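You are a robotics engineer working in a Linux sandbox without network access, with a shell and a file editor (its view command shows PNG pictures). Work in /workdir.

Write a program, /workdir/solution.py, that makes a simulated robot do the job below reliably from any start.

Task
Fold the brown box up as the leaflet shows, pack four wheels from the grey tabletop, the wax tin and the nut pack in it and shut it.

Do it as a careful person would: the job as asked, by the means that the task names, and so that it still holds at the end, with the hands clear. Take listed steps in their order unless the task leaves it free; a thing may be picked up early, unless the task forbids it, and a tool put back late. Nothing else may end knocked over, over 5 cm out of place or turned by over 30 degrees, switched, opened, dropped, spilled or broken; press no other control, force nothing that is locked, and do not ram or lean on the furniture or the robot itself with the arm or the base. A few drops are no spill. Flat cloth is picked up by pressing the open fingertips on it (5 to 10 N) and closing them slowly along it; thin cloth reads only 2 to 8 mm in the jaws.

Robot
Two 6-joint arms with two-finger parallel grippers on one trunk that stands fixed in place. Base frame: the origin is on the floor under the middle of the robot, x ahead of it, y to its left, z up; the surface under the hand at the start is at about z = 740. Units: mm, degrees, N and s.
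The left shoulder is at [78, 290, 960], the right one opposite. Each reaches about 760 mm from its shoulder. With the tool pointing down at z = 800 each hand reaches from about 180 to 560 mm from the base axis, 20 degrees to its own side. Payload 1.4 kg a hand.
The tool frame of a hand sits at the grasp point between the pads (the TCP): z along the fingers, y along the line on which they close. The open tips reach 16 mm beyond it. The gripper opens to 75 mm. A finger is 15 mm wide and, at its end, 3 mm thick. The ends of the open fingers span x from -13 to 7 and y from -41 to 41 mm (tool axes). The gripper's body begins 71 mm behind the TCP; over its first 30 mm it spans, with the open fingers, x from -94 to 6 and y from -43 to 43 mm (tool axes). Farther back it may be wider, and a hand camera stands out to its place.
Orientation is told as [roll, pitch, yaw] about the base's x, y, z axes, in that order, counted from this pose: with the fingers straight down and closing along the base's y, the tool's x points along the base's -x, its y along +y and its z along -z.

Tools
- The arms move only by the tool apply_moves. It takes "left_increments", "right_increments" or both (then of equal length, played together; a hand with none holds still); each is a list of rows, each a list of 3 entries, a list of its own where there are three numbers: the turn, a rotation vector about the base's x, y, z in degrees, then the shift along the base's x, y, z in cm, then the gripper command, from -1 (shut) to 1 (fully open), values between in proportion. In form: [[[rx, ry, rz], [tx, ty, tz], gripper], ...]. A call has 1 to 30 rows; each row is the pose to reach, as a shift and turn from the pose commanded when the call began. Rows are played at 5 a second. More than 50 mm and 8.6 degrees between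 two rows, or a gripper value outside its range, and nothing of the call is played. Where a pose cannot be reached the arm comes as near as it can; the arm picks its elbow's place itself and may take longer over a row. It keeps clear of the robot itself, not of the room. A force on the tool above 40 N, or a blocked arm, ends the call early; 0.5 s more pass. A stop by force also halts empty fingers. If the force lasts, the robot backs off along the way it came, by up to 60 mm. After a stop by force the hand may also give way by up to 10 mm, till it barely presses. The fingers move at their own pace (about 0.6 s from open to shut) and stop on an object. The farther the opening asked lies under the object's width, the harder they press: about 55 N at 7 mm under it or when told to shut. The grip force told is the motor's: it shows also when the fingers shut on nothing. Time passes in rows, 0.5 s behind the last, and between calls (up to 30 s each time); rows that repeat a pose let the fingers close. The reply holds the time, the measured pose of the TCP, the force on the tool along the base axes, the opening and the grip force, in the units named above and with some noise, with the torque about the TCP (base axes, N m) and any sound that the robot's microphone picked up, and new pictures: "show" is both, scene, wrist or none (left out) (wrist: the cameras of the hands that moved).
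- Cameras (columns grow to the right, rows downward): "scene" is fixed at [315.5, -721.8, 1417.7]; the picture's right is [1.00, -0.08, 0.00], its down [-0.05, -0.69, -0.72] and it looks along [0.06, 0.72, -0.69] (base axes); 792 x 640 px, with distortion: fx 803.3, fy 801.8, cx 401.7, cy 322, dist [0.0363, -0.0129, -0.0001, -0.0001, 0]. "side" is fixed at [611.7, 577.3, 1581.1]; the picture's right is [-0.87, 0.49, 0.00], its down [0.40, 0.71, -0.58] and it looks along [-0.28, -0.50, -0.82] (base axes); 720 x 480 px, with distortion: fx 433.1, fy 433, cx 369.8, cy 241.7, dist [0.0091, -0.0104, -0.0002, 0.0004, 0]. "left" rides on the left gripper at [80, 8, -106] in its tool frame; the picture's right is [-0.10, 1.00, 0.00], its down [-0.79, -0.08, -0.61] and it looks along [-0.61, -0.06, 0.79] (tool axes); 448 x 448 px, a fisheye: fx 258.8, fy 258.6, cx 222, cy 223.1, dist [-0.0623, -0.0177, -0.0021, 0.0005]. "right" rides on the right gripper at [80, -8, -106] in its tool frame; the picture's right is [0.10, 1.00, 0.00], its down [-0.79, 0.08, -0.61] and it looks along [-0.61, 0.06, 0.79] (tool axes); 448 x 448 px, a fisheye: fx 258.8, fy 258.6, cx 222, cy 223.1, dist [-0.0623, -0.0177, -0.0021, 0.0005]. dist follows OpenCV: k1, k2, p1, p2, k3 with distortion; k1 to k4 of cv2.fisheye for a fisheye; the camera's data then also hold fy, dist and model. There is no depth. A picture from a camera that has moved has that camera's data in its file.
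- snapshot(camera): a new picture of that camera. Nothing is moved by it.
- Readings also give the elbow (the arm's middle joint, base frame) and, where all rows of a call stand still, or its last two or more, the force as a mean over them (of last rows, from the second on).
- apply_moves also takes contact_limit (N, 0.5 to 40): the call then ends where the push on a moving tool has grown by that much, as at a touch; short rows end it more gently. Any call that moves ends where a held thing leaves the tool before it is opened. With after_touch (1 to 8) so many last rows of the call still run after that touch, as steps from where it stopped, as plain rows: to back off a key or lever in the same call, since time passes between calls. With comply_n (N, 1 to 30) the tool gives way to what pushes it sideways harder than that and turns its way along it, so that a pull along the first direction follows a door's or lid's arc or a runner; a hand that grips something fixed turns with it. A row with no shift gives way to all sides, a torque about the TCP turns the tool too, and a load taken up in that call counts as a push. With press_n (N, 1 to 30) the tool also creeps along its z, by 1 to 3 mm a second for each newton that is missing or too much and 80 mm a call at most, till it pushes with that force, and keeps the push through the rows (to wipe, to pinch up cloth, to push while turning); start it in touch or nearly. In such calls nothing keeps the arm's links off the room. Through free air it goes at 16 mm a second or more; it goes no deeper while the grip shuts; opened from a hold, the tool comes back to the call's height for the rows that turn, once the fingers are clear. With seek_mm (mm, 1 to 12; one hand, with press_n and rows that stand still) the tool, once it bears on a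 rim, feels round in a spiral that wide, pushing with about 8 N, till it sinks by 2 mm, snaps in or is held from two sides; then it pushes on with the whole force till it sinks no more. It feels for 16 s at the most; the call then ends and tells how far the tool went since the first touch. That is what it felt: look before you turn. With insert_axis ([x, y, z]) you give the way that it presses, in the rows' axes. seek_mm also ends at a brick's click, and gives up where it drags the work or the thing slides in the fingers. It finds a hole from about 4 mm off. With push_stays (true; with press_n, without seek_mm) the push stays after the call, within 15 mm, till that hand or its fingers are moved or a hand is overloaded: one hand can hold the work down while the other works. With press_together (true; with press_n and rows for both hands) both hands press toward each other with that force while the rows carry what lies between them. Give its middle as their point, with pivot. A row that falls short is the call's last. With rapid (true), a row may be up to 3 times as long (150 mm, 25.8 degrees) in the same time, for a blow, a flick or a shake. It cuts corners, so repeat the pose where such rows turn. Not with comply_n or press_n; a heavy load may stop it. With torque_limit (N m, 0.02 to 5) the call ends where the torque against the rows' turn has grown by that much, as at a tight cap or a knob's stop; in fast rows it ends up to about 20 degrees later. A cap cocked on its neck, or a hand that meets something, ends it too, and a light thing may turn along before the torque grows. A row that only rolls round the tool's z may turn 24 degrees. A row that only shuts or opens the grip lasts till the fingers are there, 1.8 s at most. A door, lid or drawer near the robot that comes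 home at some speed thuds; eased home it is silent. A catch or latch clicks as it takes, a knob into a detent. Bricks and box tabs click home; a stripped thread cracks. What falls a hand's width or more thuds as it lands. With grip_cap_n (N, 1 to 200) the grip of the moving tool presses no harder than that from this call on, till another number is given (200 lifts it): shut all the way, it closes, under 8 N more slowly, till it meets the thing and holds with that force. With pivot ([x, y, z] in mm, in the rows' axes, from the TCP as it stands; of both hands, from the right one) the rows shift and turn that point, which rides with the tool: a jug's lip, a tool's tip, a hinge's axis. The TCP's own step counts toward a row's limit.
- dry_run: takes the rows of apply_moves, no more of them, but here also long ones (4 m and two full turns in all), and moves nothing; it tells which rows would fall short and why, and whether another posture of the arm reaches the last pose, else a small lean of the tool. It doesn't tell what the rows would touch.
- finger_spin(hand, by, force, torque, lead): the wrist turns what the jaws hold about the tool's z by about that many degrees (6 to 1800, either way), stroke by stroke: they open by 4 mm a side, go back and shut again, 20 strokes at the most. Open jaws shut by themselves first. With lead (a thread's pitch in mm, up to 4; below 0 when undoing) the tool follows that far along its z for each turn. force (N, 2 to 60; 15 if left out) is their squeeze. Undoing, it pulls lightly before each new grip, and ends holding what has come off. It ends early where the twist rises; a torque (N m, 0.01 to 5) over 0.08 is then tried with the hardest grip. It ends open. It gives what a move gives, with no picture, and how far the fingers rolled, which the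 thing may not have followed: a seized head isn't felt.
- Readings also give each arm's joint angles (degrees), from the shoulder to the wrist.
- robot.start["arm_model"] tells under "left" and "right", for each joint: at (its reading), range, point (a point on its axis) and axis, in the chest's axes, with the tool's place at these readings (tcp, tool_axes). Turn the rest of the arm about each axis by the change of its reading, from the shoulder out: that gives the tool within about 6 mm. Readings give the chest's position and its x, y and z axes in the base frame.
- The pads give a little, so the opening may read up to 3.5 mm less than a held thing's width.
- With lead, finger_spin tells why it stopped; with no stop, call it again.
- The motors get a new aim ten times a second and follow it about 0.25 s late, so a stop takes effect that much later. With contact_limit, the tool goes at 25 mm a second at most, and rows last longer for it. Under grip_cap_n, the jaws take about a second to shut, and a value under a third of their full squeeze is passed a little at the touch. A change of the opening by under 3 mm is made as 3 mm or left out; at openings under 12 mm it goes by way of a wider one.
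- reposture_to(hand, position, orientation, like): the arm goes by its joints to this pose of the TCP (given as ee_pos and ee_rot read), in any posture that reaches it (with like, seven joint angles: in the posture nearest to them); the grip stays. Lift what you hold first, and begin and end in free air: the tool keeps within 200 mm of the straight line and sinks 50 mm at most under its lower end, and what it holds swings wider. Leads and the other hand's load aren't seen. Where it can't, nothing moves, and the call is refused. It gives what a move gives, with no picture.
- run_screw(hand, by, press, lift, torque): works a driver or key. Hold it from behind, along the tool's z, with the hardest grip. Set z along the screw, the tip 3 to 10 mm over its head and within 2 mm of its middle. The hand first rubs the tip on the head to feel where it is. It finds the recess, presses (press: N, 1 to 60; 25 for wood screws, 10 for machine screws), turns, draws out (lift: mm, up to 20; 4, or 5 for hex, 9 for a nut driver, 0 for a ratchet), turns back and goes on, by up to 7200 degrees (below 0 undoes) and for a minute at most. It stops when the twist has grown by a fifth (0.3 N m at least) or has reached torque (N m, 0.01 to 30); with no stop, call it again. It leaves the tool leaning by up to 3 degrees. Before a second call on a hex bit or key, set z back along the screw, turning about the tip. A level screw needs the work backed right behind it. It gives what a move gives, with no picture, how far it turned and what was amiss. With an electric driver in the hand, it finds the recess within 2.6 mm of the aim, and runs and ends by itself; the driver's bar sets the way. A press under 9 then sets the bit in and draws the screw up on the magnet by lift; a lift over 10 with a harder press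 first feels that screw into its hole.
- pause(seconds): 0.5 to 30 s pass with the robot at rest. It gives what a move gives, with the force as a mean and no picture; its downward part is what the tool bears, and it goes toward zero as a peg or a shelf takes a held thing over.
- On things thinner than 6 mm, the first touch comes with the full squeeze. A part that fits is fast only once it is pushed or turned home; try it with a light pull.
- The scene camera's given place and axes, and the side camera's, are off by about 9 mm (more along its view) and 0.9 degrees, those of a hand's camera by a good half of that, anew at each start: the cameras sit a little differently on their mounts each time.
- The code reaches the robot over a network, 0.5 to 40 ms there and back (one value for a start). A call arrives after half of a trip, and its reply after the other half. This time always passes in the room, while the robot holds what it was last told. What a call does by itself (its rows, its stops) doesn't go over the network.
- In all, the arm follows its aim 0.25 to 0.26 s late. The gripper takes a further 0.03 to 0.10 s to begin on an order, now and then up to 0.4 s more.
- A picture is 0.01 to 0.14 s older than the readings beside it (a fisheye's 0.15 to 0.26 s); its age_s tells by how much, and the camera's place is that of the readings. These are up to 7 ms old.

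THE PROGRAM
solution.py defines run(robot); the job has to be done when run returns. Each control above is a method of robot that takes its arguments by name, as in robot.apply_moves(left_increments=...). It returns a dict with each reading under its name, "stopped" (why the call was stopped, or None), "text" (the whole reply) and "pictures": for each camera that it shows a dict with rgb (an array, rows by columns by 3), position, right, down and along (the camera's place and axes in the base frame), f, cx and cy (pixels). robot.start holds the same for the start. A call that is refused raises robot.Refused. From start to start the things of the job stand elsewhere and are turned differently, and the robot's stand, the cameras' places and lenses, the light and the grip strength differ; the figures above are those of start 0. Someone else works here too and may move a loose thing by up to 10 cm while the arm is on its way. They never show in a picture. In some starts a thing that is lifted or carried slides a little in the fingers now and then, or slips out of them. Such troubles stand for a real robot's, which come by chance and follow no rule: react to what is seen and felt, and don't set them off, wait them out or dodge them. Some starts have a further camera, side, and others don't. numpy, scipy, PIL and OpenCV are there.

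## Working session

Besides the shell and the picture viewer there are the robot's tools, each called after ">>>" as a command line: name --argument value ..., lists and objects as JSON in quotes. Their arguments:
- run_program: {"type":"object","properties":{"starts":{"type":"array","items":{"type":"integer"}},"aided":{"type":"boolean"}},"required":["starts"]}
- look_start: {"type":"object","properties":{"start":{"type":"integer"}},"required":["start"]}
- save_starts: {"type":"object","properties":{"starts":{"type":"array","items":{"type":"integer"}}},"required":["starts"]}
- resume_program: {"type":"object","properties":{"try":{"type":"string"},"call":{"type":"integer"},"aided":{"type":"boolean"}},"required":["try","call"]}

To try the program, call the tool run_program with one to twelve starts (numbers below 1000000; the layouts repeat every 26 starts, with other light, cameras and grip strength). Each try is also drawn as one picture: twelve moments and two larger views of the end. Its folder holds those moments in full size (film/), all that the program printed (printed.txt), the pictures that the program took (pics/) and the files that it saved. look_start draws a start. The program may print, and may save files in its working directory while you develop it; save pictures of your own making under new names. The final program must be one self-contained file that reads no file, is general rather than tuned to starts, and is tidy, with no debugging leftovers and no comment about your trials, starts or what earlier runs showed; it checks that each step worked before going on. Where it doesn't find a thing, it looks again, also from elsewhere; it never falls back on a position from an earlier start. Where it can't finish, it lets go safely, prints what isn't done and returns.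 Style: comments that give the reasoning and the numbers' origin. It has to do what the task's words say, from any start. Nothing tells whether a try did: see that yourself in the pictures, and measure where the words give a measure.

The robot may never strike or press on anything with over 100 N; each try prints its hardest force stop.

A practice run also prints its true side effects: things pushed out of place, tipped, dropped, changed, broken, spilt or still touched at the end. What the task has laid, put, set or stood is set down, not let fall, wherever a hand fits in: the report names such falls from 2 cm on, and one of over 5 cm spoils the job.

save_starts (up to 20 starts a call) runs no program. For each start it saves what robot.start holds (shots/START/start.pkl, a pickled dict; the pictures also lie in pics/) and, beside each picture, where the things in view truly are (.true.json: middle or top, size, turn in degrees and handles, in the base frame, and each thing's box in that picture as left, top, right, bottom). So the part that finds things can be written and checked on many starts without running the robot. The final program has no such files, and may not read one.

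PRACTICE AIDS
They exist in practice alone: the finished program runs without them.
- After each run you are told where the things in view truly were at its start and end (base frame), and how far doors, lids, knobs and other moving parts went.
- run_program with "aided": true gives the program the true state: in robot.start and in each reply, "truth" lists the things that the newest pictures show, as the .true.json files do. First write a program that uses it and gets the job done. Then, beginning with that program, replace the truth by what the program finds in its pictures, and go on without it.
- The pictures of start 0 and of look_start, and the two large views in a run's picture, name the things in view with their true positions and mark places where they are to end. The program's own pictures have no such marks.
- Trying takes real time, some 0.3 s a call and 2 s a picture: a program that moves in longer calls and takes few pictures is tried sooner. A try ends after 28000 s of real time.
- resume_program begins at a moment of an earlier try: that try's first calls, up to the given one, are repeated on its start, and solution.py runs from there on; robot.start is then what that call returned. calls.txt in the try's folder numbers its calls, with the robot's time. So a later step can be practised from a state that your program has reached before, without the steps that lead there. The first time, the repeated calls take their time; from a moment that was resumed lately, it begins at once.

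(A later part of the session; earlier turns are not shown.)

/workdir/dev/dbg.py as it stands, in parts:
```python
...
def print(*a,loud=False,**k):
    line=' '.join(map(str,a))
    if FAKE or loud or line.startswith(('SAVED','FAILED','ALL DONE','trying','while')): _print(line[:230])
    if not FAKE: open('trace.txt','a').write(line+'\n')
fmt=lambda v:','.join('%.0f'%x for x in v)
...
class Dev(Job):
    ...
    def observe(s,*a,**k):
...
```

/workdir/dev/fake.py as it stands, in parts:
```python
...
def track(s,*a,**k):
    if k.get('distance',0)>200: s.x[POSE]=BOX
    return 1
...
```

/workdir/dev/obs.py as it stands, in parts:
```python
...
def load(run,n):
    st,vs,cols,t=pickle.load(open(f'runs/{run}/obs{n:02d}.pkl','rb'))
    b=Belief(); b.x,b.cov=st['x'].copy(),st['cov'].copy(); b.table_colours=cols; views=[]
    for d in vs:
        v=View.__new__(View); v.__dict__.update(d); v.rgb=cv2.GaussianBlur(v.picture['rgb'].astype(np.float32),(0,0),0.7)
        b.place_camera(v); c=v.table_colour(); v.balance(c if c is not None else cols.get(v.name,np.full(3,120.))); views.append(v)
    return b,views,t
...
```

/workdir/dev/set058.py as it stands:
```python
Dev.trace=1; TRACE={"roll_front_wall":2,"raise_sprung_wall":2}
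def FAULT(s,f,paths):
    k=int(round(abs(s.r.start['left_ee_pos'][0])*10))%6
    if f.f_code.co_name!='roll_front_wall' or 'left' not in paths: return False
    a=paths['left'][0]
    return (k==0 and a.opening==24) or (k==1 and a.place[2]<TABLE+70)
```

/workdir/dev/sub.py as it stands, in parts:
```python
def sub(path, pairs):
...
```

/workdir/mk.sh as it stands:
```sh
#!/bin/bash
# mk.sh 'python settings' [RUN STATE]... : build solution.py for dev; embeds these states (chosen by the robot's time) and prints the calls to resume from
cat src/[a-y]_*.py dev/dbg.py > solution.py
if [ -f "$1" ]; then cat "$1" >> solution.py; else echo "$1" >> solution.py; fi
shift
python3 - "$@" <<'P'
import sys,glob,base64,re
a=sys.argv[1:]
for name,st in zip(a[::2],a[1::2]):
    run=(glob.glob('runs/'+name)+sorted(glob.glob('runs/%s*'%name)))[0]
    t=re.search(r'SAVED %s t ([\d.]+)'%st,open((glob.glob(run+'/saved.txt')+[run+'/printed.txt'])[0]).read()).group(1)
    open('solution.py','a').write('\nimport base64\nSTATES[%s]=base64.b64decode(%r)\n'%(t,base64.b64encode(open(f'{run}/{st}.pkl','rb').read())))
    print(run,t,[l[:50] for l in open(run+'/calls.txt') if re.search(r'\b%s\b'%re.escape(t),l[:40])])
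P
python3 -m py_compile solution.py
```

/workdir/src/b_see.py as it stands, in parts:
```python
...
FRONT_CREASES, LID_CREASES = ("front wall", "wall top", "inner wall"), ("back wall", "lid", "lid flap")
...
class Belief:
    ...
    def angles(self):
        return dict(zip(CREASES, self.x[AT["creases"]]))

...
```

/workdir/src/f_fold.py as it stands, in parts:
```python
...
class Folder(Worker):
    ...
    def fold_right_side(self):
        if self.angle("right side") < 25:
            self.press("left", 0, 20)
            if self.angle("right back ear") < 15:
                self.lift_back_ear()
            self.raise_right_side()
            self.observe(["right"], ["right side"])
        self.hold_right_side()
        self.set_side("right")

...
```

```bash
cd /workdir && sed -n 250,463p src/f_fold.py
```

```text
            aim = self.at((ahead * (78.5 + reach), s * 159, -2 - gap), DOWN, opening, point, panel=name, angle=angle)
            return aim.but(rot=rot, push=self.way(-ahead * force * sin(angle) * X))

        def closing(angle, force=0):
            return against(angle, min(70, 6 + 42 * sin(angle) + (162 - angle)), 0, force)

        start = self.angle(name)
        self.press(OTHER[side], 10, -s * 50, 10)
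        self.travel(side, against(start, 70, 12).but(45 * Z), against(start, 70, 12), height=130)
        self.go(side, *[closing(angle, 1.5) for angle in steps(start, 162)], speed=80, rest=25, yielding=True)
        self.go(side, *map(closing, steps(162, 80)), speed=120, yielding=True)
        self.go(side, self.hands.aim(side).but(45 * Z), speed=120)
        self.belief.assume_crease(name, 86, 6)
        self.withdraw(OTHER[side])
        self.go_home(side)

    # ----- the front wall

    def on_front_flap(self, wall, top, inner, lean, opening, force, reach):
        """The left hand's farther fingertip on the outside of the inner wall, with the three creases at these angles."""
        axes, shift = panel_frames(dict(zip(FRONT_CREASES, (wall, top, inner))))["inner wall"]
        corner = np.interp(wall + top + inner, [160, 200], [3, 0])
        return self.at(axes @ A([-reach, 25, 0]) + shift, tool_axes(-90, (-lean, 0)), opening, (0, opening / 2 + corner, TIP[2]), force * axes[:, 2])

    def curling(self, bend, wall=90, effort=1):
        """The farther fingertip curls the wall top and the inner wall over by so much in all,
        while the nearer one comes to lie outside the front wall."""
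        top, reach = min(max(bend - 15, bend / 2), 98), np.interp(bend, [24, 60], [167, 173])
        lean = min(45, np.interp(bend, [20, 45, 80, 110, 125], [45, 35, 18, 5, 0]) + 90 - wall)
        force = effort * np.interp(bend, [0, 45, 80, 120], [0, 330, 330, 300]) / (reach - 135)      # the creases' moment (N mm) over the lever
        tip = self.on_front_flap(wall, top, bend - top, lean, 0, 0, reach)
        span = (tip.place - self.at((-HALF_X, 0, CARD / 2), DOWN, 0).place) @ self.way([sin(wall), 0, cos(wall)]) + CARD / 2
        aim = self.on_front_flap(wall, top, bend - top, lean, span / sin(wall + lean) + np.interp(bend, [30, 85, 110], [30, 5, 0]), force, reach)
        return aim.but(push=aim.push + self.way(X) * max(0, 3.5 - aim.push @ self.way(X)))

    def hold_for_front_wall(self):
        """Held a little beyond upright, the right side's edge is a stop for the front wall."""
        if not self.is_near(FRONT_PLACE, (40, 40, 12)):
            self.return_to_work_place()
        self.take_side("right", x=15, tilt=-20)
        self.roll("right", "right side", 93, 0 * Z)
        self.carry_box("right", FRONT_PLACE)
        self.observe(["left"])

    def raise_front_wall(self):
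        """The right hand tips the box, so that the left fingers get under the flat wall and can push it up."""
        held = self.hands.aim("right")
        self.tip_box("right", 9, 150)
        low = self.at((-155, 25, 14), tool_axes(-90, (-45, 0)), 0)
        self.travel("left", low.but(self.way([-50, 0, 60])), low.but(self.way([-45, 0, 3])))
        self.go("left", low)
        under = self.on_front_flap(14, 7, 6, 45, 0, 2.5, 152)
        self.both({"right": [held.but(push=-5 * Z - under.push * [1, 1, 0])], "left": [under]}, speed=40)
        self.braced("left", under)
        self.braced("left", *[self.on_front_flap(angle, 8, 7, 45, max(0, angle - 45), 3.5, 158) for angle in steps(14, 88)])
        for name, angle in (("front wall", 89), ("wall top", 6), ("inner wall", 5), ("left front ear", 90), ("right front ear", 90)):
            self.belief.assume_crease(name, angle, 3)
        self.belief.box_may_have_moved(6, 2)
        self.belief.fit(self.hands.look([*self.fixed_cameras, "left"]))

    def raise_sprung_wall(self, bend):
        """A wall that has sprung half way back is taken between the jaws as it stands."""
        wall = self.angle("front wall")
        first = self.curling(bend - 10, wall).but(push=0 * Z)
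        first = first.but(opening=min(75, first.opening + 12))
        self.travel("left", first.but(-50 * first.rot[:, 2]), height=125)
        self.go("left", first)
        self.follow("left", [self.curling(bend, angle, 0) for angle in steps(wall, 90)])

    def roll_front_wall(self, start):
        def astride(opening, height, down, lean=0):
            return self.at((-HALF_X - CARD / 2, 25, height), tool_axes(-90, (0, lean)), opening, (0, -opening / 2, TIP[2]), (2, 0, -down))

        self.belief.assume_crease("right side", 93, 2)
        self.roll("right", "right side", 89, -5 * Z)        # the inner wall has to pass between the sides
        self.follow("left", [self.curling(bend) for bend in range(24, 61, 12) if bend > start])
        # From here on a harder push inward would only bend the ears into the inner wall's way.
        self.follow("left", [self.curling(bend) for bend in range(72, 121, 12) if bend > start - 12], ways=Z)
        self.follow("left", [astride(36, 24, 10), astride(31, 19, 8)], most=18, ways=Z)
        # The sloping wall bears the hand up till it is nearly upright. The lean makes room for the right hand.
        for opening, down, lean in ((24, 6, 0), (17, 4, 0), (12, 3, 0), (12, 3, 24), (0, 2, 24)):
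            self.braced("left", astride(max(opening, 9), 20, down, lean).but(opening=opening), yielding=True, rest=2)
        self.check_hold("left", "front wall", 10)
        self.assume_front_wall_rolled()
        self.relax("left", -2 * Z)
        self.withdraw("right", opening=30)

    def assume_front_wall_rolled(self):
        for name, angle in (("front wall", 90), ("wall top", 80), ("inner wall", 100), ("right side", 88), ("left side", 88)):
            self.belief.assume_crease(name, angle, 2)

    def lock_front_wall(self):
        """The right hand presses on the wall's top while the left jaws hold the tabs over their slots. They click
        home at about 22 N once the jaws let the inner wall slide; if not, the jaws squeeze them into line again."""
        self.observe(["right"])
        top = self.at((-HALF_X + CARD, -90, WALL + CARD), tool_axes(0, (0, -10)), 0, TIP - 3 * X, -27 * Z)
        self.go("left", self.hands.aim("left"), grip_cap_n=7, rest=4, yielding=True)
        self.touch("right", top)
        for opening, force in ((14, 27), (0, 29), (14, 31), (0, 27), (14, 33)):
            self.go("right", top.but(push=-force * Z), rest=2, yielding=True)
            self.go("left", self.hands.aim("left").but(opening=opening), grip_cap_n=30, rest=5, yielding=True)
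            if self.hands.clicks:
                break
        self.withdraw("left", 70, 35)
        self.withdraw("right", 30)

    def fold_front_wall(self):
        bend = self.angle("wall top") + self.angle("inner wall")
        if bend > 150:
            self.hold_front(False, 25, lean=24)
        else:
            self.hold_for_front_wall()
            if self.angle("front wall") < 25:
                self.raise_front_wall()
            else:
                self.raise_sprung_wall(bend)
            self.roll_front_wall(bend)
        self.lock_front_wall()

    # ----- the lid

    def flap_pinch(self, opening, wall, flap, tilt=20, push=(0, 0, 0)):
        """The right hand's fingers astride the flap's free edge; the push is given in the lid's axes."""
        along, across = A([-cos(tilt), sin(tilt), 0]), A([-sin(tilt), -cos(tilt), 0])
        folds = {"back wall": wall, "lid flap": flap}
        aim = self.at((303, -10, CARD / 2), np.c_[across, np.cross(along, across), along], opening, panel="lid flap", folds=folds)
        return aim.but(push=self.way(turn(-wall * Y) @ A(push, float)))

    def raise_lid(self):
        """Tipping the box lifts the lid's end to where it can be pinched. A pull along the lid keeps its
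        own crease straight, so that only the back wall's folds."""
        self.take_box_to((365, 0, -80))
        lower = self.tip_box("left", -21, -HALF_X)
        edge = self.at((-HALF_X, 0, 0), DOWN, 0).place
        first = self.flap_pinch(75, -3, 12).turned(self.way(Y) * -21, edge)
        self.travel("right", first.but(-60 * first.rot[:, 2]), first, height=200)
        self.pinch("right", "lid flap")
        self.both({"left": lower[1:], "right": [self.flap_pinch(0, wall, 12).turned(self.way(Y) * (wall - 21), edge) for wall in (7, 14, 21)]})
        self.bear_down()
        self.go("right", *[self.flap_pinch(0, wall, 18 - wall / 3, push=(4, 0, 1.8)) for wall in steps(21, 91)], speed=100, rest=25, yielding=True)
        self.go("right", *[self.flap_pinch(0, wall, 0) for wall in steps(91, 42)], speed=100, yielding=True)
        self.belief.assume_crease("back wall", 35, 5)
        self.belief.assume_crease("lid", 0, 3)
        self.belief.assume_crease("lid flap", 0, 5)
        self.withdraw("right", 50, 40)
        self.withdraw("left", 70, 35)

    def fold_wing(self, side):
        """The fingers come along the crease from the lid's free end, so that a roll of the wrist folds the wing."""
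        s, name, tilt = SIGN[side], side + " lid wing", 10
        along, across = A([-cos(tilt), -s * sin(tilt), 0]), A([sin(tilt), -s * cos(tilt), 0])

        def astride(angle, opening, folds={"back wall": 55}):
            return self.at((247, s * 132, CARD / 2), np.c_[across, np.cross(along, across), along], opening, (6.7, 0, TIP[2]),
                           panel=name, angle=angle, folds=folds)

        self.take_box_to((490, -27, -112) if side == "right" else (450, -15, -127))
        self.bear_down()
        start = max(30 if side == "right" else 8, self.angle(name))       # as flat as the wrist's range allows
        first = astride(start, 70, {}).but(rot=astride(start, 70, {"back wall": 53, "lid": 0}).rot)
        self.travel("right", first.but(-95 * first.rot[:, 2]), first, height=280)
        self.pinch("right", name, relax=False)
        self.go("right", *[astride(angle, 0) for angle in steps(start, 160)], rest=40, yielding=True)
        self.check_hold("right", name)
        self.go("right", *[astride(angle, 0) for angle in steps(160, 90)], yielding=True)
        self.belief.assume_crease(name, 90, 4)
        self.withdraw("right", 70, 30)
        self.withdraw("left", 70, 35)

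    def fold_flap(self, most=125):
        self.take_box_to((385, -15, -75))
        self.bear_down()
        wall, start = self.angle("back wall"), max(5, self.angle("lid flap"))
        first = self.flap_pinch(50, wall, start, 40)
        self.travel("right", first.but(-60 * first.rot[:, 2]), first, height=280)
        self.pinch("right", "lid flap", relax=False)
        self.go("right", *[self.flap_pinch(0, max(wall - angle / 3, 32), angle, 40) for angle in steps(start, most)], rest=20, yielding=True)
        self.check_hold("right", "lid flap")
        self.go("right", *[self.flap_pinch(0, wall, 0.56 * most, 40)], yielding=True)
        self.belief.assume_crease("lid flap", 0.57 * most, 5)
        self.withdraw("right", 60, 30)
        self.withdraw("left", 70, 35)

    def move_box(self, pose):
        """With the fingers' ends above what lies in the box."""
        self.hold_front(True, -30, 33)
        self.carry_box("left", pose)
        self.withdraw("left", 60, 35)

    def shut_lid(self):
        def shoehorn(lean):
            return self.at((-HALF_X - CARD / 2, -45, WALL + CARD), tool_axes(180, (-lean, 0)), 30, (-7, 0, TIP[2]), (0, 0, -20))

        def on_lid(wall, lid, force, gap=0):
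            aim = self.at((131.3 + 75, 55, -gap), DOWN, 0, TIP - 3 * X, (0, 0, force), "lid", lid, {"back wall": wall})
            return aim.but(rot=self.way(turn(12 * Z) @ tool_axes(90, (np.interp(wall + lid, [33, 90, 180], [78, 52, 25]), 0))))

        self.touch("left", shoehorn(35))
        wall, lid = self.angle("back wall"), self.angle("lid")
        first = on_lid(wall, lid, 0, 15)
        self.travel("right", first.but(-90 * first.rot[:, 2]), first, height=110)
        self.go("right", *[on_lid(wall + share * (90 - wall), lid, 2.7 * share) for share in steps(0, 1, 0.17)])
        self.follow("right", [on_lid(90, angle, min(4.5, 2.5 + angle / 15)) for angle in (15, 30, 40, 48, 56, 63) if angle > lid], most=9, hold=None)
        self.go("left", *map(shoehorn, (25, 15, 5, -2)), rest=2)
        self.follow("right", [on_lid(90, 74, 5)], most=9, hold=None)
        self.go("right", on_lid(90, 80, 7))
        self.go("left", shoehorn(15), shoehorn(35))
        self.go("left", shoehorn(35).but(self.way([-25, 0, 12]), push=0 * Z))
        self.withdraw("left", 40)
        self.go("right", on_lid(90, 90, 14), rest=25)
        self.belief.assume_crease("back wall", 88, 3)
        self.belief.assume_crease("lid", 92, 3)
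        self.belief.assume_crease("lid flap", 88, 2)
        self.withdraw("right", 60)
```

```bash
cd /workdir && cat dev/obs.py dev/t15.py && ls runs | tail -40 && ls runs/058_start28
```

```text
# offline look at saved observes: load(run,n) -> belief, views, truth
import sys,types,pickle,glob
sol=types.ModuleType('s'); exec(compile(open('solution.py').read(),'solution.py','exec'),sol.__dict__)
globals().update({k:v for k,v in sol.__dict__.items() if not k.startswith('__') and k!='print'})
def load(run,n):
    st,vs,cols,t=pickle.load(open(f'runs/{run}/obs{n:02d}.pkl','rb'))
    b=Belief(); b.x,b.cov=st['x'].copy(),st['cov'].copy(); b.table_colours=cols; views=[]
    for d in vs:
        v=View.__new__(View); v.__dict__.update(d); v.rgb=cv2.GaussianBlur(v.picture['rgb'].astype(np.float32),(0,0),0.7)
        b.place_camera(v); c=v.table_colour(); v.balance(c if c is not None else cols.get(v.name,np.full(3,120.))); views.append(v)
    return b,views,t
def draw(b,views,size=420,name='dev/v.png',half=260):
    out=[]
    for v in views:
        b.place_camera(v); im=np.ascontiguousarray(v.picture['rgb'][...,::-1]); k=3; im=cv2.resize(im,None,fx=k,fy=k,interpolation=cv2.INTER_CUBIC)
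        fr=b.frames(); P=rim_points(fr); vis=first_hit(fr,v.eye,P)[1]>-4; px=v.pixels(P)
        for p in px[vis]: cv2.circle(im,tuple(((p+.5)*k).astype(int)),2,(0,255,0),-1)
        lo,hi=px.min(0)-25,px.max(0)+25; c=(lo+hi)/2; r=min(max(hi-lo)/2,260)
        M=np.array([[size/(2*r*k),0,size/2-c[0]*size/(2*r)],[0,size/(2*r*k),size/2-c[1]*size/(2*r)]])
        out.append(cv2.warpAffine(cv2.GaussianBlur(im,(0,0),.8),M,(size,size)))
    cv2.imwrite(name,np.hstack(out)); return np.hstack(out)
exec(open('dev/obs.py').read())
import time
from multiprocessing import Pool
def one(a):
    run,n,cr=a; cr=FRONT_CREASES if cr=='f' else LID_CREASES
    b,views,t=load('055_start%d'%run,n); maps=[b.card_map(v) for v in views]; t0=time.time()
    out=[b.found_as([(k,v,8) for k,v in zip(cr,sh)],views,maps,130,30) for sh in RESTING_SHAPES[cr]]
    return '%d/%d true %s | '%(run,n,fmt([t.get(k,-99) for k in cr]))+' '.join('%s%.0f(%.0f%%:%s)'%('*'*int(o[0]==max(x[0] for x in out)),o[0],100*o[1],fmt([o[2].angles()[k] for k in cr])) for o in out)+' %.0fs'%(time.time()-t0)
jobs=[(10,8,'f'),(1,9,'f'),(8,12,'f'),(8,13,'f'),(8,10,'f'),(5,12,'f'),(12,11,'f'),(22,10,'f'),(3,11,'f'),(11,10,'f'),(23,10,'f'),(11,25,'l'),(11,26,'l'),(11,28,'l'),(11,24,'l'),(22,29,'l'),(3,28,'l'),(12,26,'l')]
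with Pool(6) as p: print('\n'.join(p.map(one,jobs)))
049_start24
050_start24
051_start24
052_start0
052_start13
052_start2
052_start9
053_start12
053_start22
053_start23
053_start4
053_start5
053_start7
054_start12
055_start1
055_start10
055_start11
055_start12
055_start14
055_start15
055_start22
055_start23
055_start3
055_start5
055_start6
055_start8
056_start10
057_start5
058_start26
058_start28
058_start32
058_start35
058_start39
058_start40
058_start42
058_start43
058_start44
058_start45
058_start46
058_start47
calls.txt
film
film.png
obs01.pkl
pics
printed.txt
s1.pkl
s2.pkl
s3.pkl
saved.txt
solution.py
trace.txt
```

```bash
cd /workdir && cat dev/fake.py dev/sub.py
```

```text
# kinematic stand-in: python3 dev/fake.py STARTS [first last] [-v]   (runs src on true layouts; reports tight clearances)
import sys,types,os,glob,json,pickle
sol=types.ModuleType('s'); exec(compile(open('solution.py').read(),'solution.py','exec'),sol.__dict__)
globals().update({k:v for k,v in sol.__dict__.items() if not k.startswith('__') and k!='print'}); sol.FAKE=True
class Fake:
    def __init__(s,st):
        s.c={h:read_pose(st,h) for h in SIGN}; s.w={h:75 for h in SIGN}; s.t=0; s.m={}; s.start=s.reply(); s.calls=0; s.d=None; s.seen=set()
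    def reply(s):
        r={'time':s.t,'stopped':None,'text':'','pictures':{}}
        for h,(p,R) in s.c.items():
            q=inverse(h,p,R)
            r.update({h+'_ee_pos':p,h+'_ee_rot':Rotation.from_matrix(R@DOWN.T).as_euler('xyz',degrees=True),h+'_opening':max(s.w[h],2),h+'_ft_force':[0,0,0],h+'_joint angles':np.insert(q if q is not None else np.zeros(6),2,0)})
        return r
    def pause(s,seconds): s.t+=seconds; return s.reply()
    def apply_moves(s,show=None,**kw):
        c0=dict(s.c); inc={h:kw[h+'_increments'] for h in SIGN if h+'_increments' in kw}; s.calls+=1
        f=sys._getframe(1); names=[]
        while f: names.append(f.f_code.co_name); f=f.f_back
        free='travel' in names; rim=rim_points(s.d.b.frames())
        for k in range(len(next(iter(inc.values())))):
            for h,rows in inc.items():
                r,t,g=rows[k]; s.c[h]=(c0[h][0]+10*A(t),turn(r)@c0[h][1]); s.w[h]=(g+1)*37.5
            s.t+=.2; B={}
            for h in SIGN:
                q=inverse(h,*s.c[h])
                if q is None: s.m['reach']=-99; continue
                B[h]=arm_spheres(h,q,s.w[h])
                if h in inc:
                    b=B[h]; n=HAND_BALLS
                    s.low('joint',min((q-JOINT_RANGE[:,0]).min(),(JOINT_RANGE[:,1]-q).min())); s.low('elbow',q[2]-20)
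                    s.low('body',(np.hypot(np.maximum(b[:n,0]-163,0),np.maximum(b[:n,2]-850,0))-b[:n,3]).min())
                    s.low('table',(b[b[:,3]>12,2]-b[b[:,3]>12,3]).min()-740)
                    s.low('easel',(np.maximum(np.interp(b[:,1],[30,130,400],[600,550,490])+.3*(b[:,2]-740)-b[:,0],30-b[:,1])-b[:,3]).min())
                    if free: s.low('box',(cdist(rim,b[:,:3])-b[:,3]).min())
                    if THINGS and s.d.stage not in(1,15): s.low('things',(cdist(np.vstack([t.rim() for t in THINGS]),b[:,:3])-b[:,3]).min())
            if len(B)==2: s.low('hands',(cdist(B['left'][:,:3],B['right'][:,:3])-B['left'][:,3:]-B['right'][:,3]).min())
        s.t+=.5; return {**s.reply(),'heard':'click' if 'lock_front_wall' in names else ''}
    def low(s,k,v): s.m[k]=min(s.m.get(k,1e9),v)
    def report(s,d,paths,f):
        lim=dict(joint=4,elbow=12,body=10,table=8,easel=0,hands=18,reach=0,box=3,things=8)
        bad={k:round(v) for k,v in s.m.items() if v<lim[k] or '-v' in sys.argv}
        if bad: print('    %s:%d'%(f.f_code.co_name,f.f_lineno),list(paths),bad)
        s.m={}
sol.Arm.force_for=lambda s,m:np.zeros(3)
sol.Worker.miss=lambda s,h:np.zeros(3)
sol.Hands.look=lambda s,names:[types.SimpleNamespace(name=n) for n in names]
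sol.Belief.fit=lambda s,v:[1]; sol.Belief.measure_fingertips=lambda s,v:1; sol.find_things=lambda *a:[]
def track(s,*a,**k):
    if k.get('distance',0)>200: s.x[POSE]=BOX
    return 1
sol.Belief.track=track
sol.Packer.sight=lambda s,v,base=0:list(THINGS)
def opening(s,h):
    L=sys._getframe(1).f_locals
    return L['thickness'] if 'thickness' in L else L['size'][1] if 'size' in L else 50
sol.Worker.opening=opening
pick=sol.Packer.pick
def mypick(s,thing,things,*a):
    g=s.plan_grip(thing,things,*a); r=pick(s,thing,things,*a); s.held=thing,r; s.txt='%s %s %s'%(thing.name,fmt(thing.place[:2]),fmt(g[:3])); return r
sol.Packer.pick=mypick; sd=sol.Packer.set_down
def mysd(s,hand,aim):
    t,(lean,tw)=s.held; yaw=np.degrees(np.arctan2(-aim.rot[0,1],aim.rot[1,1]))
    THINGS[[i for i,o in enumerate(THINGS) if o is t][0]]=Thing(t.name,aim.place,yaw-tw,1); print('  ',s.txt,'->',fmt(aim.place[:2]),'%.0f'%yaw); return sd(s,hand,aim)
sol.Packer.set_down=mysd
args=[a for a in sys.argv[1:] if a!='-v']
for start in eval(args[0]):
    T={}
    for f in glob.glob(f'shots/{start}/pics/*.true.json'):
        for t in json.load(open(f))['things']:
            if 'centre' in t and 'moves' not in t: T[(t['name'],tuple(t['centre']))]=t
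    THINGS=[Thing(n,A([*c[:2],TABLE]),t['yaw'],1) for (n,c),t in T.items() if n in KINDS]
    BOX=[[*c[:2],t['yaw']+90] for (n,c),t in T.items() if n=='brown box'][0]
    r=Fake(pickle.load(open(f'shots/{start}/start.pkl','rb'))); d=r.d=sol.Dev(r); print('start',start,BOX)
    for i,(name,step) in enumerate(d.plan()):
        d.stage=i
        if len(args)>1 and i>int(args[1]): break
        if len(args)==1: print(' ==',i,name,'t=%.0f calls=%d'%(r.t,r.calls))
        if i==7 and os.environ.get('SPRUNG'):
            for n,a in zip(FRONT_CREASES,eval(os.environ['SPRUNG'])): d.b.assume_crease(n,a,1)
        try: step()
        except Unfinished as e: print('FAILED',name,e); break
    print(' t=%.0f calls=%d'%(r.t,r.calls))
def sub(path, pairs):
    path='/workdir/'+path; s=open(path).read()
    for a,b in pairs:
        if isinstance(a,tuple):
            i=s.index(a[0]); j=s.index(a[1],i) if a[1] else len(s); s=s[:i]+b+s[j:]
        else:
            assert s.count(a)==1,(path,a,s.count(a)); s=s.replace(a,b)
    open(path,'w').write(s)
```

```bash
cd /workdir && python3 - <<'P'
exec(open('dev/sub.py').read())
sub('src/f_fold.py',[('self.observe(["right"], ["right side"])','self.observe(["right"], ("right side",))')])
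P
grep -n "observe(" src/*.py | grep -v "def " | grep "," ; ./mk.sh dev/set058.py
cat > dev/t16.py <<'P'
exec(open('dev/obs.py').read())
from multiprocessing import Pool
import time
def one(a):
    run,n,cr=a
    b,views,t=load(run,n); t0=time.time(); ok=b.track(views,cr,130,30)
    return '%s/%d %s ok=%s %s true %s %.0fs'%(run,n,cr,ok,fmt([b.angles()[k] for k in cr]),fmt([t.get(k,-99) for k in cr]),time.time()-t0)
jobs=[('055_start12',1,()),('055_start12',2,("right side",)),('055_start12',4,("right side","right back ear")),('055_start12',11,FRONT_CREASES),('055_start11',25,LID_CREASES),('055_start22',29,LID_CREASES)]
with Pool(6) as p: print('\n'.join(p.map(one,jobs)))
P
python3 dev/t16.py; python3 dev/fake.py '[0]' | tail -40; nproc
```

```text
src/f_fold.py:206:            self.observe(["right"], ("right side",))
src/g_job.py:19:            self.observe(SIGN, creases)
055_start12/1 () ok=True  true  4s
055_start12/2 ('right side',) ok=True -0 true 0 8s
055_start12/4 ('right side', 'right back ear') ok=True 83,6 true 85,8 8s
055_start12/11 ('front wall', 'wall top', 'inner wall') ok=True 88,81,100 true 90,80,99 8s
055_start11/25 ('back wall', 'lid', 'lid flap') ok=True 51,48,72 true 56,52,72 8s
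055_start22/29 ('back wall', 'lid', 'lid flap') ok=True 86,95,88 true 88,94,86 8s
    relax:1339 ['left'] {'body': 9}
    raise_lid:1667 ['right'] {'joint': 3}
    bear_down:1413 ['left'] {'body': -4}
    raise_lid:1677 ['left'] {'body': 2}
 == 11 fold the right wing t=669 calls=293
    look_at:1034 ['right'] {'hands': 17}
    bear_down:1413 ['left'] {'table': 0}
    fold_wing:1699 ['left'] {'joint': 4}
 == 12 fold the left wing t=741 calls=318
    fold_wing:1692 ['right'] {'joint': 3}
 == 13 fold the lid's flap t=809 calls=342
    bear_down:1413 ['left'] {'body': 8}
 == 14 turn the box for packing t=869 calls=365
 == 15 pack the wheels, the wax tin and the nut pack t=896 calls=377
  inside []
   wheel 450,240 0,350,20 -> 362,-89 -40
  inside [('whe', '38,-58', 1)]
   wheel 378,307 0,0,20 -> 311,-46 -40
  inside [('whe', '38,-58', 1), ('whe', '-28,-58', 1)]
   wheel 310,380 0,30,20 -> 436,0 -40
  inside [('whe', '38,58', 1), ('whe', '38,-58', 1), ('whe', '-28,-58', 1)]
   wheel 267,294 0,300,20 -> 386,42 -40
  inside [('whe', '38,58', 1), ('whe', '38,-58', 1), ('whe', '-28,58', 1), ('whe', '-28,-58', 1)]
   wax tin 335,-410 0,340,20 -> 351,-4 50
  inside [('whe', '38,58', 1), ('whe', '38,-58', 1), ('whe', '-28,58', 1), ('whe', '-28,-58', 1), ('wax', '-25,-0', 1)]
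   nut pack 435,-410 0,-16,20 -> 399,-44 50
  inside [('whe', '38,58', 1), ('whe', '38,-58', 1), ('whe', '-28,58', 1), ('whe', '-28,-58', 1), ('wax', '-25,-0', 1), ('nut', '38,-0', 1)]
 == 16 turn the box for shutting t=1123 calls=477
    carry_box:1370 ['left'] {'things': -2}
    move_box:1719 ['left'] {'things': 5}
    move_box:1719 ['left'] {'things': 5}
    move_box:1719 ['left'] {'joint': 4}
 == 17 shut the lid t=1152 calls=489
    shut_lid:1729 ['left'] {'table': 3}
    shut_lid:1732 ['right'] {'joint': 3, 'box': 2}
    shut_lid:1735 ['left'] {'things': 8}
    shut_lid:1738 ['left'] {'table': -5}
    shut_lid:1739 ['left'] {'easel': 0}
    shut_lid:1740 ['left'] {'easel': -3}
 t=1202 calls=514
2
```

>>> run_program --starts '[26,28,32,35,39,40,42,43,44,45,46,47]' --aided true

```text
start 26: the program ran to its end; ended at 808 s after 453 calls; force stops 0; side effects: none; picture: runs/059_start26/film.png
truly, at the start (base frame, mm): brown box middle [312.0, -48.0, 741.0], turned -90.0 degrees; wheel middle [309.0, 181.0, 754.0], turned -95.0 degrees; brown box inside top [314.0, -48.0, 743.0], turned -90.0 degrees; wheel middle [390.0, 189.0, 754.0], turned -74.0 degrees; wheel middle [267.0, 294.0, 754.0], turned -56.0 degrees; wheel middle [378.0, 306.0, 754.0], turned -37.0 degrees; wax tin middle [333.0, -263.0, 753.0], turned 174.0 degrees; nut pack middle [447.0, -338.0, 751.0], turned -146.0 degrees; brown box right side middle [312.0, -184.0, 741.0], turned to 0.0 degrees (shut 90.0, open 0.0); brown box right front ear middle [205.0, -183.0, 741.0], turned to -0.0 degrees (shut 90.0, open 0.0); brown box right back ear middle [418.0, -184.0, 741.0], turned to 0.0 degrees (shut 90.0, open 0.0); brown box front wall middle [206.0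, -47.0, 741.0], turned to -0.0 degrees (shut 90.0, open 0.0); brown box back wall middle [419.0, -48.0, 741.0], turned to -0.0 degrees (shut 90.0, open 0.0); brown box left side middle [313.0, 88.0, 741.0], turned to 0.0 degrees (shut 90.0, open 0.0); brown box wall top middle [178.0, -47.0, 741.0], turned to -0.0 degrees (shut 90.0, open 0.0); brown box left front ear middle [205.0, 89.0, 741.0], turned to -0.0 degrees (shut 90.0, open 0.0)
truly, at the end (base frame, mm): brown box middle [436.0, -69.0, 741.0], turned -141.0 degrees; wheel middle [455.0, 237.0, 754.0], turned -63.0 degrees; brown box inside top [438.0, -70.0, 743.0], turned -141.0 degrees; wheel middle [317.0, 377.0, 754.0], turned -23.0 degrees; wheel middle [267.0, 294.0, 754.0], turned -56.0 degrees; wheel middle [378.0, 306.0, 754.0], turned -37.0 degrees; wax tin middle [340.0, -409.0, 753.0], turned 142.0 degrees; nut pack middle [438.0, -406.0, 751.0], turned -107.0 degrees; brown box right back ear middle [414.0, -224.0, 766.0], turned to -2.2 degrees (shut 90.0, open 0.0); brown box wall top middle [365.0, 17.0, 784.0], turned to 26.3 degrees (shut 90.0, open 0.0); brown box inner wall middle [379.0, 1.0, 798.0], turned to 74.4 degrees (shut 90.0, open 0.0); brown box right lid wing middle [473.0, -312.0, 742.0], turned to 1.0 degrees (shut 90.0, open 0.0); brown box left front ear middle [452.0, 47.0, 770.0], turned to 87.3 degrees (shut 90.0, open 0.0); brown box front wall middle [375.0, 6.0, 761.0], turned to 52.5 degrees (shut 90.0, open 0.0); brown box right side middle [348.0, -142.0, 766.0], turned to 83.1 degrees (shut 90.0, open 0.0); brown box right front ear middle [320.0, -62.0, 769.0], turned to 88.2 degrees (shut 90.0, open 0.0)
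truly, parts that move: brown box right side turns from 90 (shut) to 0 (open) degrees: 0 at the start, 0 to 140.4 on the way, 83.1 at the end; brown box right front ear turns from 90 (shut) to 0 (open) degrees: -0 at the start, -9.2 to 156 on the way, 88.2 at the end; brown box right back ear turns from 90 (shut) to 0 (open) degrees: 0 at the start, -11.1 to 41.2 on the way, -2.2 at the end; brown box front wall turns from 90 (shut) to 0 (open) degrees: -0 at the start, -0 to 91.4 on the way, 52.5 at the end; brown box back wall turns from 90 (shut) to 0 (open) degrees: -0 at the start, -0.8 to 4.2 on the way, 0 at the end; brown box left side turns from 90 (shut) to 0 (open) degrees: 0 at the start, 0 to 138.9 on the way, 82.1 at the end; brown box wall top turns from 90 (shut) to 0 (open) degrees: -0 at the start, -0.5 to 89.6 on the way, 26.3 at the end; brown box left front ear turns from 90 (shut) to 0 (open) degrees: -0 at the start, -6.6 to 157.3 on the way, 87.3 at the end
trying again, since PROVOKED
trying again, since the left hand does not hold the front wall
trying again, since the left hand does not hold the front wall
FAILED fold and lock the front wall it did not work in 4 tries

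start 28: the program ran to its end; ended at 1325 s after 647 calls; force stops 0; side effects: none; picture: runs/059_start28/film.png
truly, at the start (base frame, mm): brown box middle [391.0, -73.0, 741.0], turned -100.0 degrees; wheel middle [236.0, 221.0, 754.0], turned -43.0 degrees; brown box inside top [393.0, -74.0, 743.0], turned -100.0 degrees; wheel middle [469.0, 265.0, 754.0], turned -3.0 degrees; wheel middle [338.0, 185.0, 754.0], turned -84.0 degrees; wheel middle [209.0, 109.0, 754.0], turned -122.0 degrees; wax tin middle [295.0, -365.0, 753.0], turned -146.0 degrees; nut pack middle [498.0, -422.0, 751.0], turned -37.0 degrees; brown box right side middle [367.0, -207.0, 741.0], turned to 0.0 degrees (shut 90.0, open 0.0); brown box right front ear middle [261.0, -188.0, 741.0], turned to -0.0 degrees (shut 90.0, open 0.0); brown box left front ear middle [310.0, 80.0, 741.0], turned to -0.0 degrees (shut 90.0, open 0.0); brown box right back ear middle [471.0, -226.0, 741.0], turned to 0.0 degrees (shut 90.0, open 0.0); brown box front wall middle [287.0, -55.0, 741.0], turned to -0.0 degrees (shut 90.0, open 0.0); brown box wall top middle [259.0, -50.0, 741.0], turned to -0.0 degrees (shut 90.0, open 0.0); brown box back wall middle [496.0, -92.0, 741.0], turned to -0.0 degrees (shut 90.0, open 0.0); brown box left side middle [415.0, 61.0, 741.0], turned to 0.0 degrees (shut 90.0, open 0.0)
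truly, at the end (base frame, mm): brown box middle [357.0, -23.0, 741.0], turned -131.0 degrees; wheel middle [346.0, -91.0, 757.0], turned -107.0 degrees; brown box inside top [358.0, -24.0, 743.0], turned -131.0 degrees; wheel middle [284.0, 312.0, 754.0], turned 97.0 degrees; wheel middle [390.0, 311.0, 754.0], turned -129.0 degrees; wheel middle [469.0, 265.0, 754.0], turned -3.0 degrees; wax tin middle [321.0, -415.0, 753.0], turned -118.0 degrees; nut pack middle [420.0, -413.0, 751.0], turned 73.0 degrees; brown box left front ear middle [353.0, 94.0, 769.0], turned to 84.9 degrees (shut 90.0, open 0.0); brown box wall top middle [274.0, 50.0, 784.0], turned to 44.4 degrees (shut 90.0, open 0.0); brown box inner wall middle [292.0, 34.0, 793.0], turned to 68.2 degrees (shut 90.0, open 0.0); brown box right lid wing middle [417.0, -219.0, 833.0], turned to 88.5 degrees (shut 90.0, open 0.0); brown box front wall middle [285.0, 40.0, 761.0], turned to 52.7 degrees (shut 90.0, open 0.0); brown box left side middle [433.0, 63.0, 766.0], turned to 83.2 degrees (shut 90.0, open 0.0); brown box right front ear middle [241.0, -34.0, 769.0], turned to 85.4 degrees (shut 90.0, open 0.0); brown box right back ear middle [357.0, -138.0, 769.0], turned to 95.9 degrees (shut 90.0, open 0.0)
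truly, parts that move: brown box right side turns from 90 (shut) to 0 (open) degrees: 0 at the start, 0 to 141.8 on the way, 84.1 at the end; brown box right front ear turns from 90 (shut) to 0 (open) degrees: -0 at the start, -12.1 to 155.5 on the way, 85.4 at the end; brown box left front ear turns from 90 (shut) to 0 (open) degrees: -0 at the start, -6.6 to 156.6 on the way, 84.9 at the end; brown box right back ear turns from 90 (shut) to 0 (open) degrees: 0 at the start, -14.3 to 165.7 on the way, 95.9 at the end; brown box front wall turns from 90 (shut) to 0 (open) degrees: -0 at the start, -0 to 91.4 on the way, 52.7 at the end; brown box wall top turns from 90 (shut) to 0 (open) degrees: -0 at the start, -0 to 89.5 on the way, 44.4 at the end; brown box back wall turns from 90 (shut) to 0 (open) degrees: -0 at the start, -1.6 to 38.4 on the way, 35.8 at the end; brown box left side turns from 90 (shut) to 0 (open) degrees: 0 at the start, 0 to 138.9 on the way, 83.2 at the end
trying again, since a move was stopped: left hand out of reach, approached as far as the arm can: row 3 (row 3: the arm would meet the robot's body; short by 8.0 mm and 0.0 degrees)
trying again, since a move was stopped: left hand out of reach, approached as far as the arm can: row 1 (row 1: the arm would meet the robot's body; short by 4.0 mm and 0.0 degrees)
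trying again, since PROVOKED
trying again, since the left hand does not hold the front wall
FAILED pack the wheels, the wax tin and the nut pack the box was not found again in the shape that it should have

start 32: the program ran to its end; ended at 1456 s after 693 calls; force stops 0; side effects: none; picture: runs/059_start32/film.png
truly, at the start (base frame, mm): brown box middle [414.0, -73.0, 741.0], turned -78.0 degrees; wheel middle [281.0, 165.0, 754.0], turned -95.0 degrees; brown box inside top [416.0, -73.0, 743.0], turned -78.0 degrees; wheel middle [358.0, 221.0, 754.0], turned -88.0 degrees; wheel middle [486.0, 187.0, 754.0], turned -25.0 degrees; wheel middle [473.0, 327.0, 754.0], turned -76.0 degrees; wax tin middle [450.0, -332.0, 753.0], turned 125.0 degrees; nut pack middle [586.0, -312.0, 751.0], turned -24.0 degrees; brown box left front ear middle [282.0, 38.0, 741.0], turned to -0.0 degrees (shut 90.0, open 0.0); brown box left side middle [387.0, 60.0, 741.0], turned to 0.0 degrees (shut 90.0, open 0.0); brown box left back ear middle [490.0, 81.0, 741.0], turned to 0.0 degrees (shut 90.0, open 0.0); brown box front wall middle [310.0, -95.0, 741.0], turned to -0.0 degrees (shut 90.0, open 0.0); brown box wall top middle [283.0, -101.0, 741.0], turned to -0.0 degrees (shut 90.0, open 0.0); brown box inner wall middle [256.0, -106.0, 741.0], turned to -0.0 degrees (shut 90.0, open 0.0); brown box back wall middle [519.0, -52.0, 741.0], turned to -0.0 degrees (shut 90.0, open 0.0); brown box right front ear middle [337.0, -228.0, 741.0], turned to -0.0 degrees (shut 90.0, open 0.0)
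truly, at the end (base frame, mm): brown box right side middle [326.0, 18.0, 766.0], turned to 89.7 degrees (shut 90.0, open 0.0); brown box right lid wing middle [328.0, 11.0, 768.0], turned to 90.4 degrees (shut 90.0, open 0.0); brown box wall top middle [460.0, 41.0, 791.0], turned to 84.2 degrees (shut 90.0, open 0.0); brown box front wall middle [462.0, 44.0, 766.0], turned to 89.4 degrees (shut 90.0, open 0.0); brown box inner wall middle [458.0, 37.0, 767.0], turned to 94.9 degrees (shut 90.0, open 0.0); brown box lid flap middle [457.0, 33.0, 764.0], turned to 85.0 degrees (shut 90.0, open 0.0); brown box lid middle [423.0, -37.0, 787.0], turned to 94.7 degrees (shut 90.0, open 0.0); brown box back wall middle [391.0, -105.0, 766.0], turned to 87.6 degrees (shut 90.0, open 0.0); brown box left side middle [527.0, -78.0, 766.0], turned to 89.7 degrees (shut 90.0, open 0.0)
truly, parts that move: brown box left front ear turns from 90 (shut) to 0 (open) degrees: -0 at the start, -5.8 to 157.8 on the way, 89.6 at the end; brown box left side turns from 90 (shut) to 0 (open) degrees: 0 at the start, 0 to 138.4 on the way, 89.7 at the end; brown box left back ear turns from 90 (shut) to 0 (open) degrees: 0 at the start, -6 to 161.7 on the way, 89.9 at the end; brown box front wall turns from 90 (shut) to 0 (open) degrees: -0 at the start, -0 to 91.4 on the way, 89.4 at the end; brown box wall top turns from 90 (shut) to 0 (open) degrees: -0 at the start, -0 to 91.8 on the way, 84.2 at the end; brown box inner wall turns from 90 (shut) to 0 (open) degrees: -0 at the start, -0 to 111.1 on the way, 94.9 at the end; brown box back wall turns from 90 (shut) to 0 (open) degrees: -0 at the start, -1.6 to 87.7 on the way, 87.6 at the end; brown box right front ear turns from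 90 (shut) to 0 (open) degrees: -0 at the start, -11.3 to 157.9 on the way, 89.6 at the end
trying again, since the left hand does not hold the front wall
ALL DONE 1455.5

start 35: the program ran to its end; ended at 1684 s after 818 calls; force stops 0; side effects: none; picture: runs/059_start35/film.png
truly, at the start (base frame, mm): brown box middle [359.0, -108.0, 741.0], turned -114.0 degrees; wheel middle [587.0, 22.0, 754.0], turned -83.0 degrees; brown box inside top [361.0, -109.0, 743.0], turned -114.0 degrees; wheel middle [390.0, 258.0, 754.0], turned -83.0 degrees; wheel middle [395.0, 110.0, 754.0], turned -98.0 degrees; wheel middle [506.0, 192.0, 754.0], turned -45.0 degrees; wax tin middle [314.0, -350.0, 753.0], turned 40.0 degrees; nut pack middle [491.0, -391.0, 751.0], turned 65.0 degrees; brown box left front ear middle [317.0, 60.0, 741.0], turned to -0.0 degrees (shut 90.0, open 0.0); brown box right side middle [303.0, -232.0, 741.0], turned to 0.0 degrees (shut 90.0, open 0.0); brown box right back ear middle [400.0, -276.0, 741.0], turned to 0.0 degrees (shut 90.0, open 0.0); brown box left side middle [415.0, 16.0, 741.0], turned to 0.0 degrees (shut 90.0, open 0.0); brown box back wall middle [456.0, -152.0, 741.0], turned to -0.0 degrees (shut 90.0, open 0.0); brown box right front ear middle [205.0, -188.0, 741.0], turned to -0.0 degrees (shut 90.0, open 0.0); brown box front wall middle [262.0, -65.0, 741.0], turned to -0.0 degrees (shut 90.0, open 0.0); brown box wall top middle [237.0, -53.0, 741.0], turned to -0.0 degrees (shut 90.0, open 0.0)
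truly, at the end (base frame, mm): brown box middle [414.0, -53.0, 741.0], turned -128.0 degrees; wheel middle [433.0, 7.0, 757.0], turned -117.0 degrees; brown box inside top [416.0, -54.0, 743.0], turned -128.0 degrees; wheel middle [413.0, -124.0, 757.0], turned -95.0 degrees; wheel middle [480.0, -27.0, 757.0], turned -107.0 degrees; wheel middle [367.0, -90.0, 757.0], turned -111.0 degrees; wax tin middle [408.0, -39.0, 756.0], turned 117.0 degrees; nut pack middle [451.0, -77.0, 754.0], turned 142.0 degrees; brown box right lid wing middle [491.0, -247.0, 827.0], turned to 90.8 degrees (shut 90.0, open 0.0); brown box inner wall middle [316.0, 24.0, 782.0], turned to 60.8 degrees (shut 90.0, open 0.0); brown box left front ear middle [402.0, 66.0, 770.0], turned to 81.1 degrees (shut 90.0, open 0.0); brown box wall top middle [311.0, 28.0, 757.0], turned to 34.6 degrees (shut 90.0, open 0.0); brown box right back ear middle [421.0, -168.0, 769.0], turned to 93.2 degrees (shut 90.0, open 0.0); brown box right side middle [344.0, -143.0, 766.0], turned to 83.2 degrees (shut 90.0, open 0.0); brown box front wall middle [331.0, 12.0, 748.0], turned to 14.7 degrees (shut 90.0, open 0.0); brown box left side middle [485.0, 38.0, 766.0], turned to 81.6 degrees (shut 90.0, open 0.0)
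truly, parts that move: brown box left front ear turns from 90 (shut) to 0 (open) degrees: -0 at the start, -4.7 to 156.3 on the way, 81.1 at the end; brown box right side turns from 90 (shut) to 0 (open) degrees: 0 at the start, 0 to 140.7 on the way, 83.2 at the end; brown box right back ear turns from 90 (shut) to 0 (open) degrees: 0 at the start, -12 to 162.1 on the way, 93.2 at the end; brown box left side turns from 90 (shut) to 0 (open) degrees: 0 at the start, 0 to 137.8 on the way, 81.6 at the end; brown box back wall turns from 90 (shut) to 0 (open) degrees: -0 at the start, -0.8 to 37.9 on the way, 33.3 at the end; brown box right front ear turns from 90 (shut) to 0 (open) degrees: -0 at the start, -9.8 to 155.7 on the way, 85.2 at the end; brown box front wall turns from 90 (shut) to 0 (open) degrees: -0 at the start, -0.1 to 91.4 on the way, 14.7 at the end; brown box wall top turns from 90 (shut) to 0 (open) degrees: -0 at the start, -0 to 87.4 on the way, 34.6 at the end
trying again, since PROVOKED
trying again, since the left hand does not hold the front wall
trying again, since the left hand does not hold the front wall
trying again, since the left hand does not hold the front wall
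trying again, since the left hand does not hold the front wall
trying again, since the left hand does not hold the front wall
FAILED turn the box for shutting it did not work in 4 tries

start 39: the program ran to its end; ended at 1528 s after 711 calls; force stops 0; side effects: none; picture: runs/059_start39/film.png
truly, at the start (base frame, mm): brown box middle [401.0, -60.0, 741.0], turned -107.0 degrees; wheel middle [578.0, 245.0, 754.0], turned -51.0 degrees; brown box inside top [403.0, -61.0, 743.0], turned -107.0 degrees; wheel middle [479.0, 235.0, 754.0], turned -101.0 degrees; wheel middle [563.0, 141.0, 754.0], turned -56.0 degrees; wheel middle [463.0, 153.0, 754.0], turned -89.0 degrees; wax tin middle [531.0, -391.0, 753.0], turned -110.0 degrees; nut pack middle [640.0, -337.0, 751.0], turned 19.0 degrees; brown box left front ear middle [339.0, 102.0, 741.0], turned to -0.0 degrees (shut 90.0, open 0.0); brown box left side middle [442.0, 70.0, 741.0], turned to 0.0 degrees (shut 90.0, open 0.0); brown box right front ear middle [259.0, -158.0, 741.0], turned to -0.0 degrees (shut 90.0, open 0.0); brown box right side middle [361.0, -190.0, 741.0], turned to 0.0 degrees (shut 90.0, open 0.0); brown box front wall middle [300.0, -29.0, 741.0], turned to -0.0 degrees (shut 90.0, open 0.0); brown box wall top middle [273.0, -20.0, 741.0], turned to -0.0 degrees (shut 90.0, open 0.0); brown box inner wall middle [247.0, -12.0, 741.0], turned to -0.0 degrees (shut 90.0, open 0.0); brown box left back ear middle [543.0, 38.0, 741.0], turned to 0.0 degrees (shut 90.0, open 0.0)
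truly, at the end (base frame, mm): brown box middle [420.0, -36.0, 741.0], turned 156.0 degrees; brown box right side middle [318.0, 11.0, 766.0], turned to 89.7 degrees (shut 90.0, open 0.0); brown box right lid wing middle [321.0, 4.0, 768.0], turned to 90.4 degrees (shut 90.0, open 0.0); brown box wall top middle [452.0, 36.0, 791.0], turned to 90.2 degrees (shut 90.0, open 0.0); brown box front wall middle [454.0, 39.0, 766.0], turned to 89.4 degrees (shut 90.0, open 0.0); brown box inner wall middle [451.0, 32.0, 766.0], turned to 89.0 degrees (shut 90.0, open 0.0); brown box lid flap middle [449.0, 28.0, 764.0], turned to 85.0 degrees (shut 90.0, open 0.0); brown box lid middle [417.0, -42.0, 787.0], turned to 94.7 degrees (shut 90.0, open 0.0); brown box back wall middle [386.0, -111.0, 766.0], turned to 87.6 degrees (shut 90.0, open 0.0); brown box left lid wing middle [515.0, -84.0, 768.0], turned to 89.9 degrees (shut 90.0, open 0.0); brown box left side middle [521.0, -82.0, 766.0], turned to 89.7 degrees (shut 90.0, open 0.0)
truly, parts that move: brown box left front ear turns from 90 (shut) to 0 (open) degrees: -0 at the start, -6.2 to 156.4 on the way, 89.6 at the end; brown box left side turns from 90 (shut) to 0 (open) degrees: 0 at the start, 0 to 138.7 on the way, 89.7 at the end; brown box right front ear turns from 90 (shut) to 0 (open) degrees: -0 at the start, -9.5 to 157.9 on the way, 89.6 at the end; brown box right side turns from 90 (shut) to 0 (open) degrees: 0 at the start, 0 to 140.6 on the way, 89.7 at the end; brown box front wall turns from 90 (shut) to 0 (open) degrees: -0 at the start, -0 to 91.4 on the way, 89.4 at the end; brown box wall top turns from 90 (shut) to 0 (open) degrees: -0 at the start, -0 to 95.3 on the way, 90.2 at the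 end; brown box inner wall turns from 90 (shut) to 0 (open) degrees: -0 at the start, -0 to 101.1 on the way, 89 at the end; brown box left back ear turns from 90 (shut) to 0 (open) degrees: 0 at the start, -6.4 to 160.6 on the way, 89.6 at the end
ALL DONE 1528.4

start 40: the program ran to its end; ended at 1414 s after 648 calls; force stops 0; side effects: none; picture: runs/059_start40/film.png
truly, at the start (base frame, mm): brown box middle [385.0, -47.0, 741.0], turned -87.0 degrees; wheel middle [429.0, 190.0, 754.0], turned -25.0 degrees; brown box inside top [387.0, -47.0, 743.0], turned -87.0 degrees; wheel middle [419.0, 325.0, 754.0], turned -67.0 degrees; wheel middle [323.0, 283.0, 754.0], turned -86.0 degrees; wheel middle [254.0, 176.0, 754.0], turned -104.0 degrees; wax tin middle [265.0, -263.0, 753.0], turned -103.0 degrees; nut pack middle [306.0, -368.0, 751.0], turned -23.0 degrees; brown box left front ear middle [270.0, 82.0, 741.0], turned to -0.0 degrees (shut 90.0, open 0.0); brown box left side middle [377.0, 89.0, 741.0], turned to 0.0 degrees (shut 90.0, open 0.0); brown box right front ear middle [285.0, -189.0, 741.0], turned to -0.0 degrees (shut 90.0, open 0.0); brown box front wall middle [279.0, -53.0, 741.0], turned to -0.0 degrees (shut 90.0, open 0.0); brown box wall top middle [251.0, -55.0, 741.0], turned to -0.0 degrees (shut 90.0, open 0.0); brown box right side middle [393.0, -183.0, 741.0], turned to 0.0 degrees (shut 90.0, open 0.0); brown box inner wall middle [224.0, -56.0, 741.0], turned to -0.0 degrees (shut 90.0, open 0.0); brown box left back ear middle [483.0, 94.0, 741.0], turned to 0.0 degrees (shut 90.0, open 0.0)
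truly, at the end (base frame, mm): brown box right side middle [309.0, 27.0, 766.0], turned to 89.7 degrees (shut 90.0, open 0.0); brown box right lid wing middle [311.0, 21.0, 769.0], turned to 91.1 degrees (shut 90.0, open 0.0); brown box wall top middle [443.0, 52.0, 791.0], turned to 88.5 degrees (shut 90.0, open 0.0); brown box front wall middle [444.0, 55.0, 766.0], turned to 89.4 degrees (shut 90.0, open 0.0); brown box inner wall middle [441.0, 48.0, 767.0], turned to 90.6 degrees (shut 90.0, open 0.0); brown box lid flap middle [439.0, 44.0, 765.0], turned to 85.4 degrees (shut 90.0, open 0.0); brown box lid middle [407.0, -26.0, 788.0], turned to 94.4 degrees (shut 90.0, open 0.0); brown box back wall middle [375.0, -95.0, 766.0], turned to 87.7 degrees (shut 90.0, open 0.0); brown box left back ear middle [453.0, -126.0, 766.0], turned to 90.9 degrees (shut 90.0, open 0.0); brown box left lid wing middle [505.0, -69.0, 769.0], turned to 90.0 degrees (shut 90.0, open 0.0); brown box left side middle [511.0, -67.0, 766.0], turned to 89.7 degrees (shut 90.0, open 0.0)
truly, parts that move: brown box left front ear turns from 90 (shut) to 0 (open) degrees: -0 at the start, -6.7 to 156.2 on the way, 89.6 at the end; brown box left side turns from 90 (shut) to 0 (open) degrees: 0 at the start, 0 to 139 on the way, 89.7 at the end; brown box right front ear turns from 90 (shut) to 0 (open) degrees: -0 at the start, -9.2 to 155.4 on the way, 89.6 at the end; brown box front wall turns from 90 (shut) to 0 (open) degrees: -0 at the start, -0 to 91.4 on the way, 89.4 at the end; brown box wall top turns from 90 (shut) to 0 (open) degrees: -0 at the start, -0 to 92.7 on the way, 88.5 at the end; brown box right side turns from 90 (shut) to 0 (open) degrees: 0 at the start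, 0 to 140.4 on the way, 89.7 at the end; brown box inner wall turns from 90 (shut) to 0 (open) degrees: -0 at the start, -0 to 102.3 on the way, 90.6 at the end; brown box left back ear turns from 90 (shut) to 0 (open) degrees: 0 at the start, -6.8 to 164 on the way, 90.9 at the end
trying again, since the wheel is not between the jaws
ALL DONE 1414.0

start 42: the program ran to its end; ended at 1389 s after 640 calls; force stops 0; side effects: none; picture: runs/059_start42/film.png
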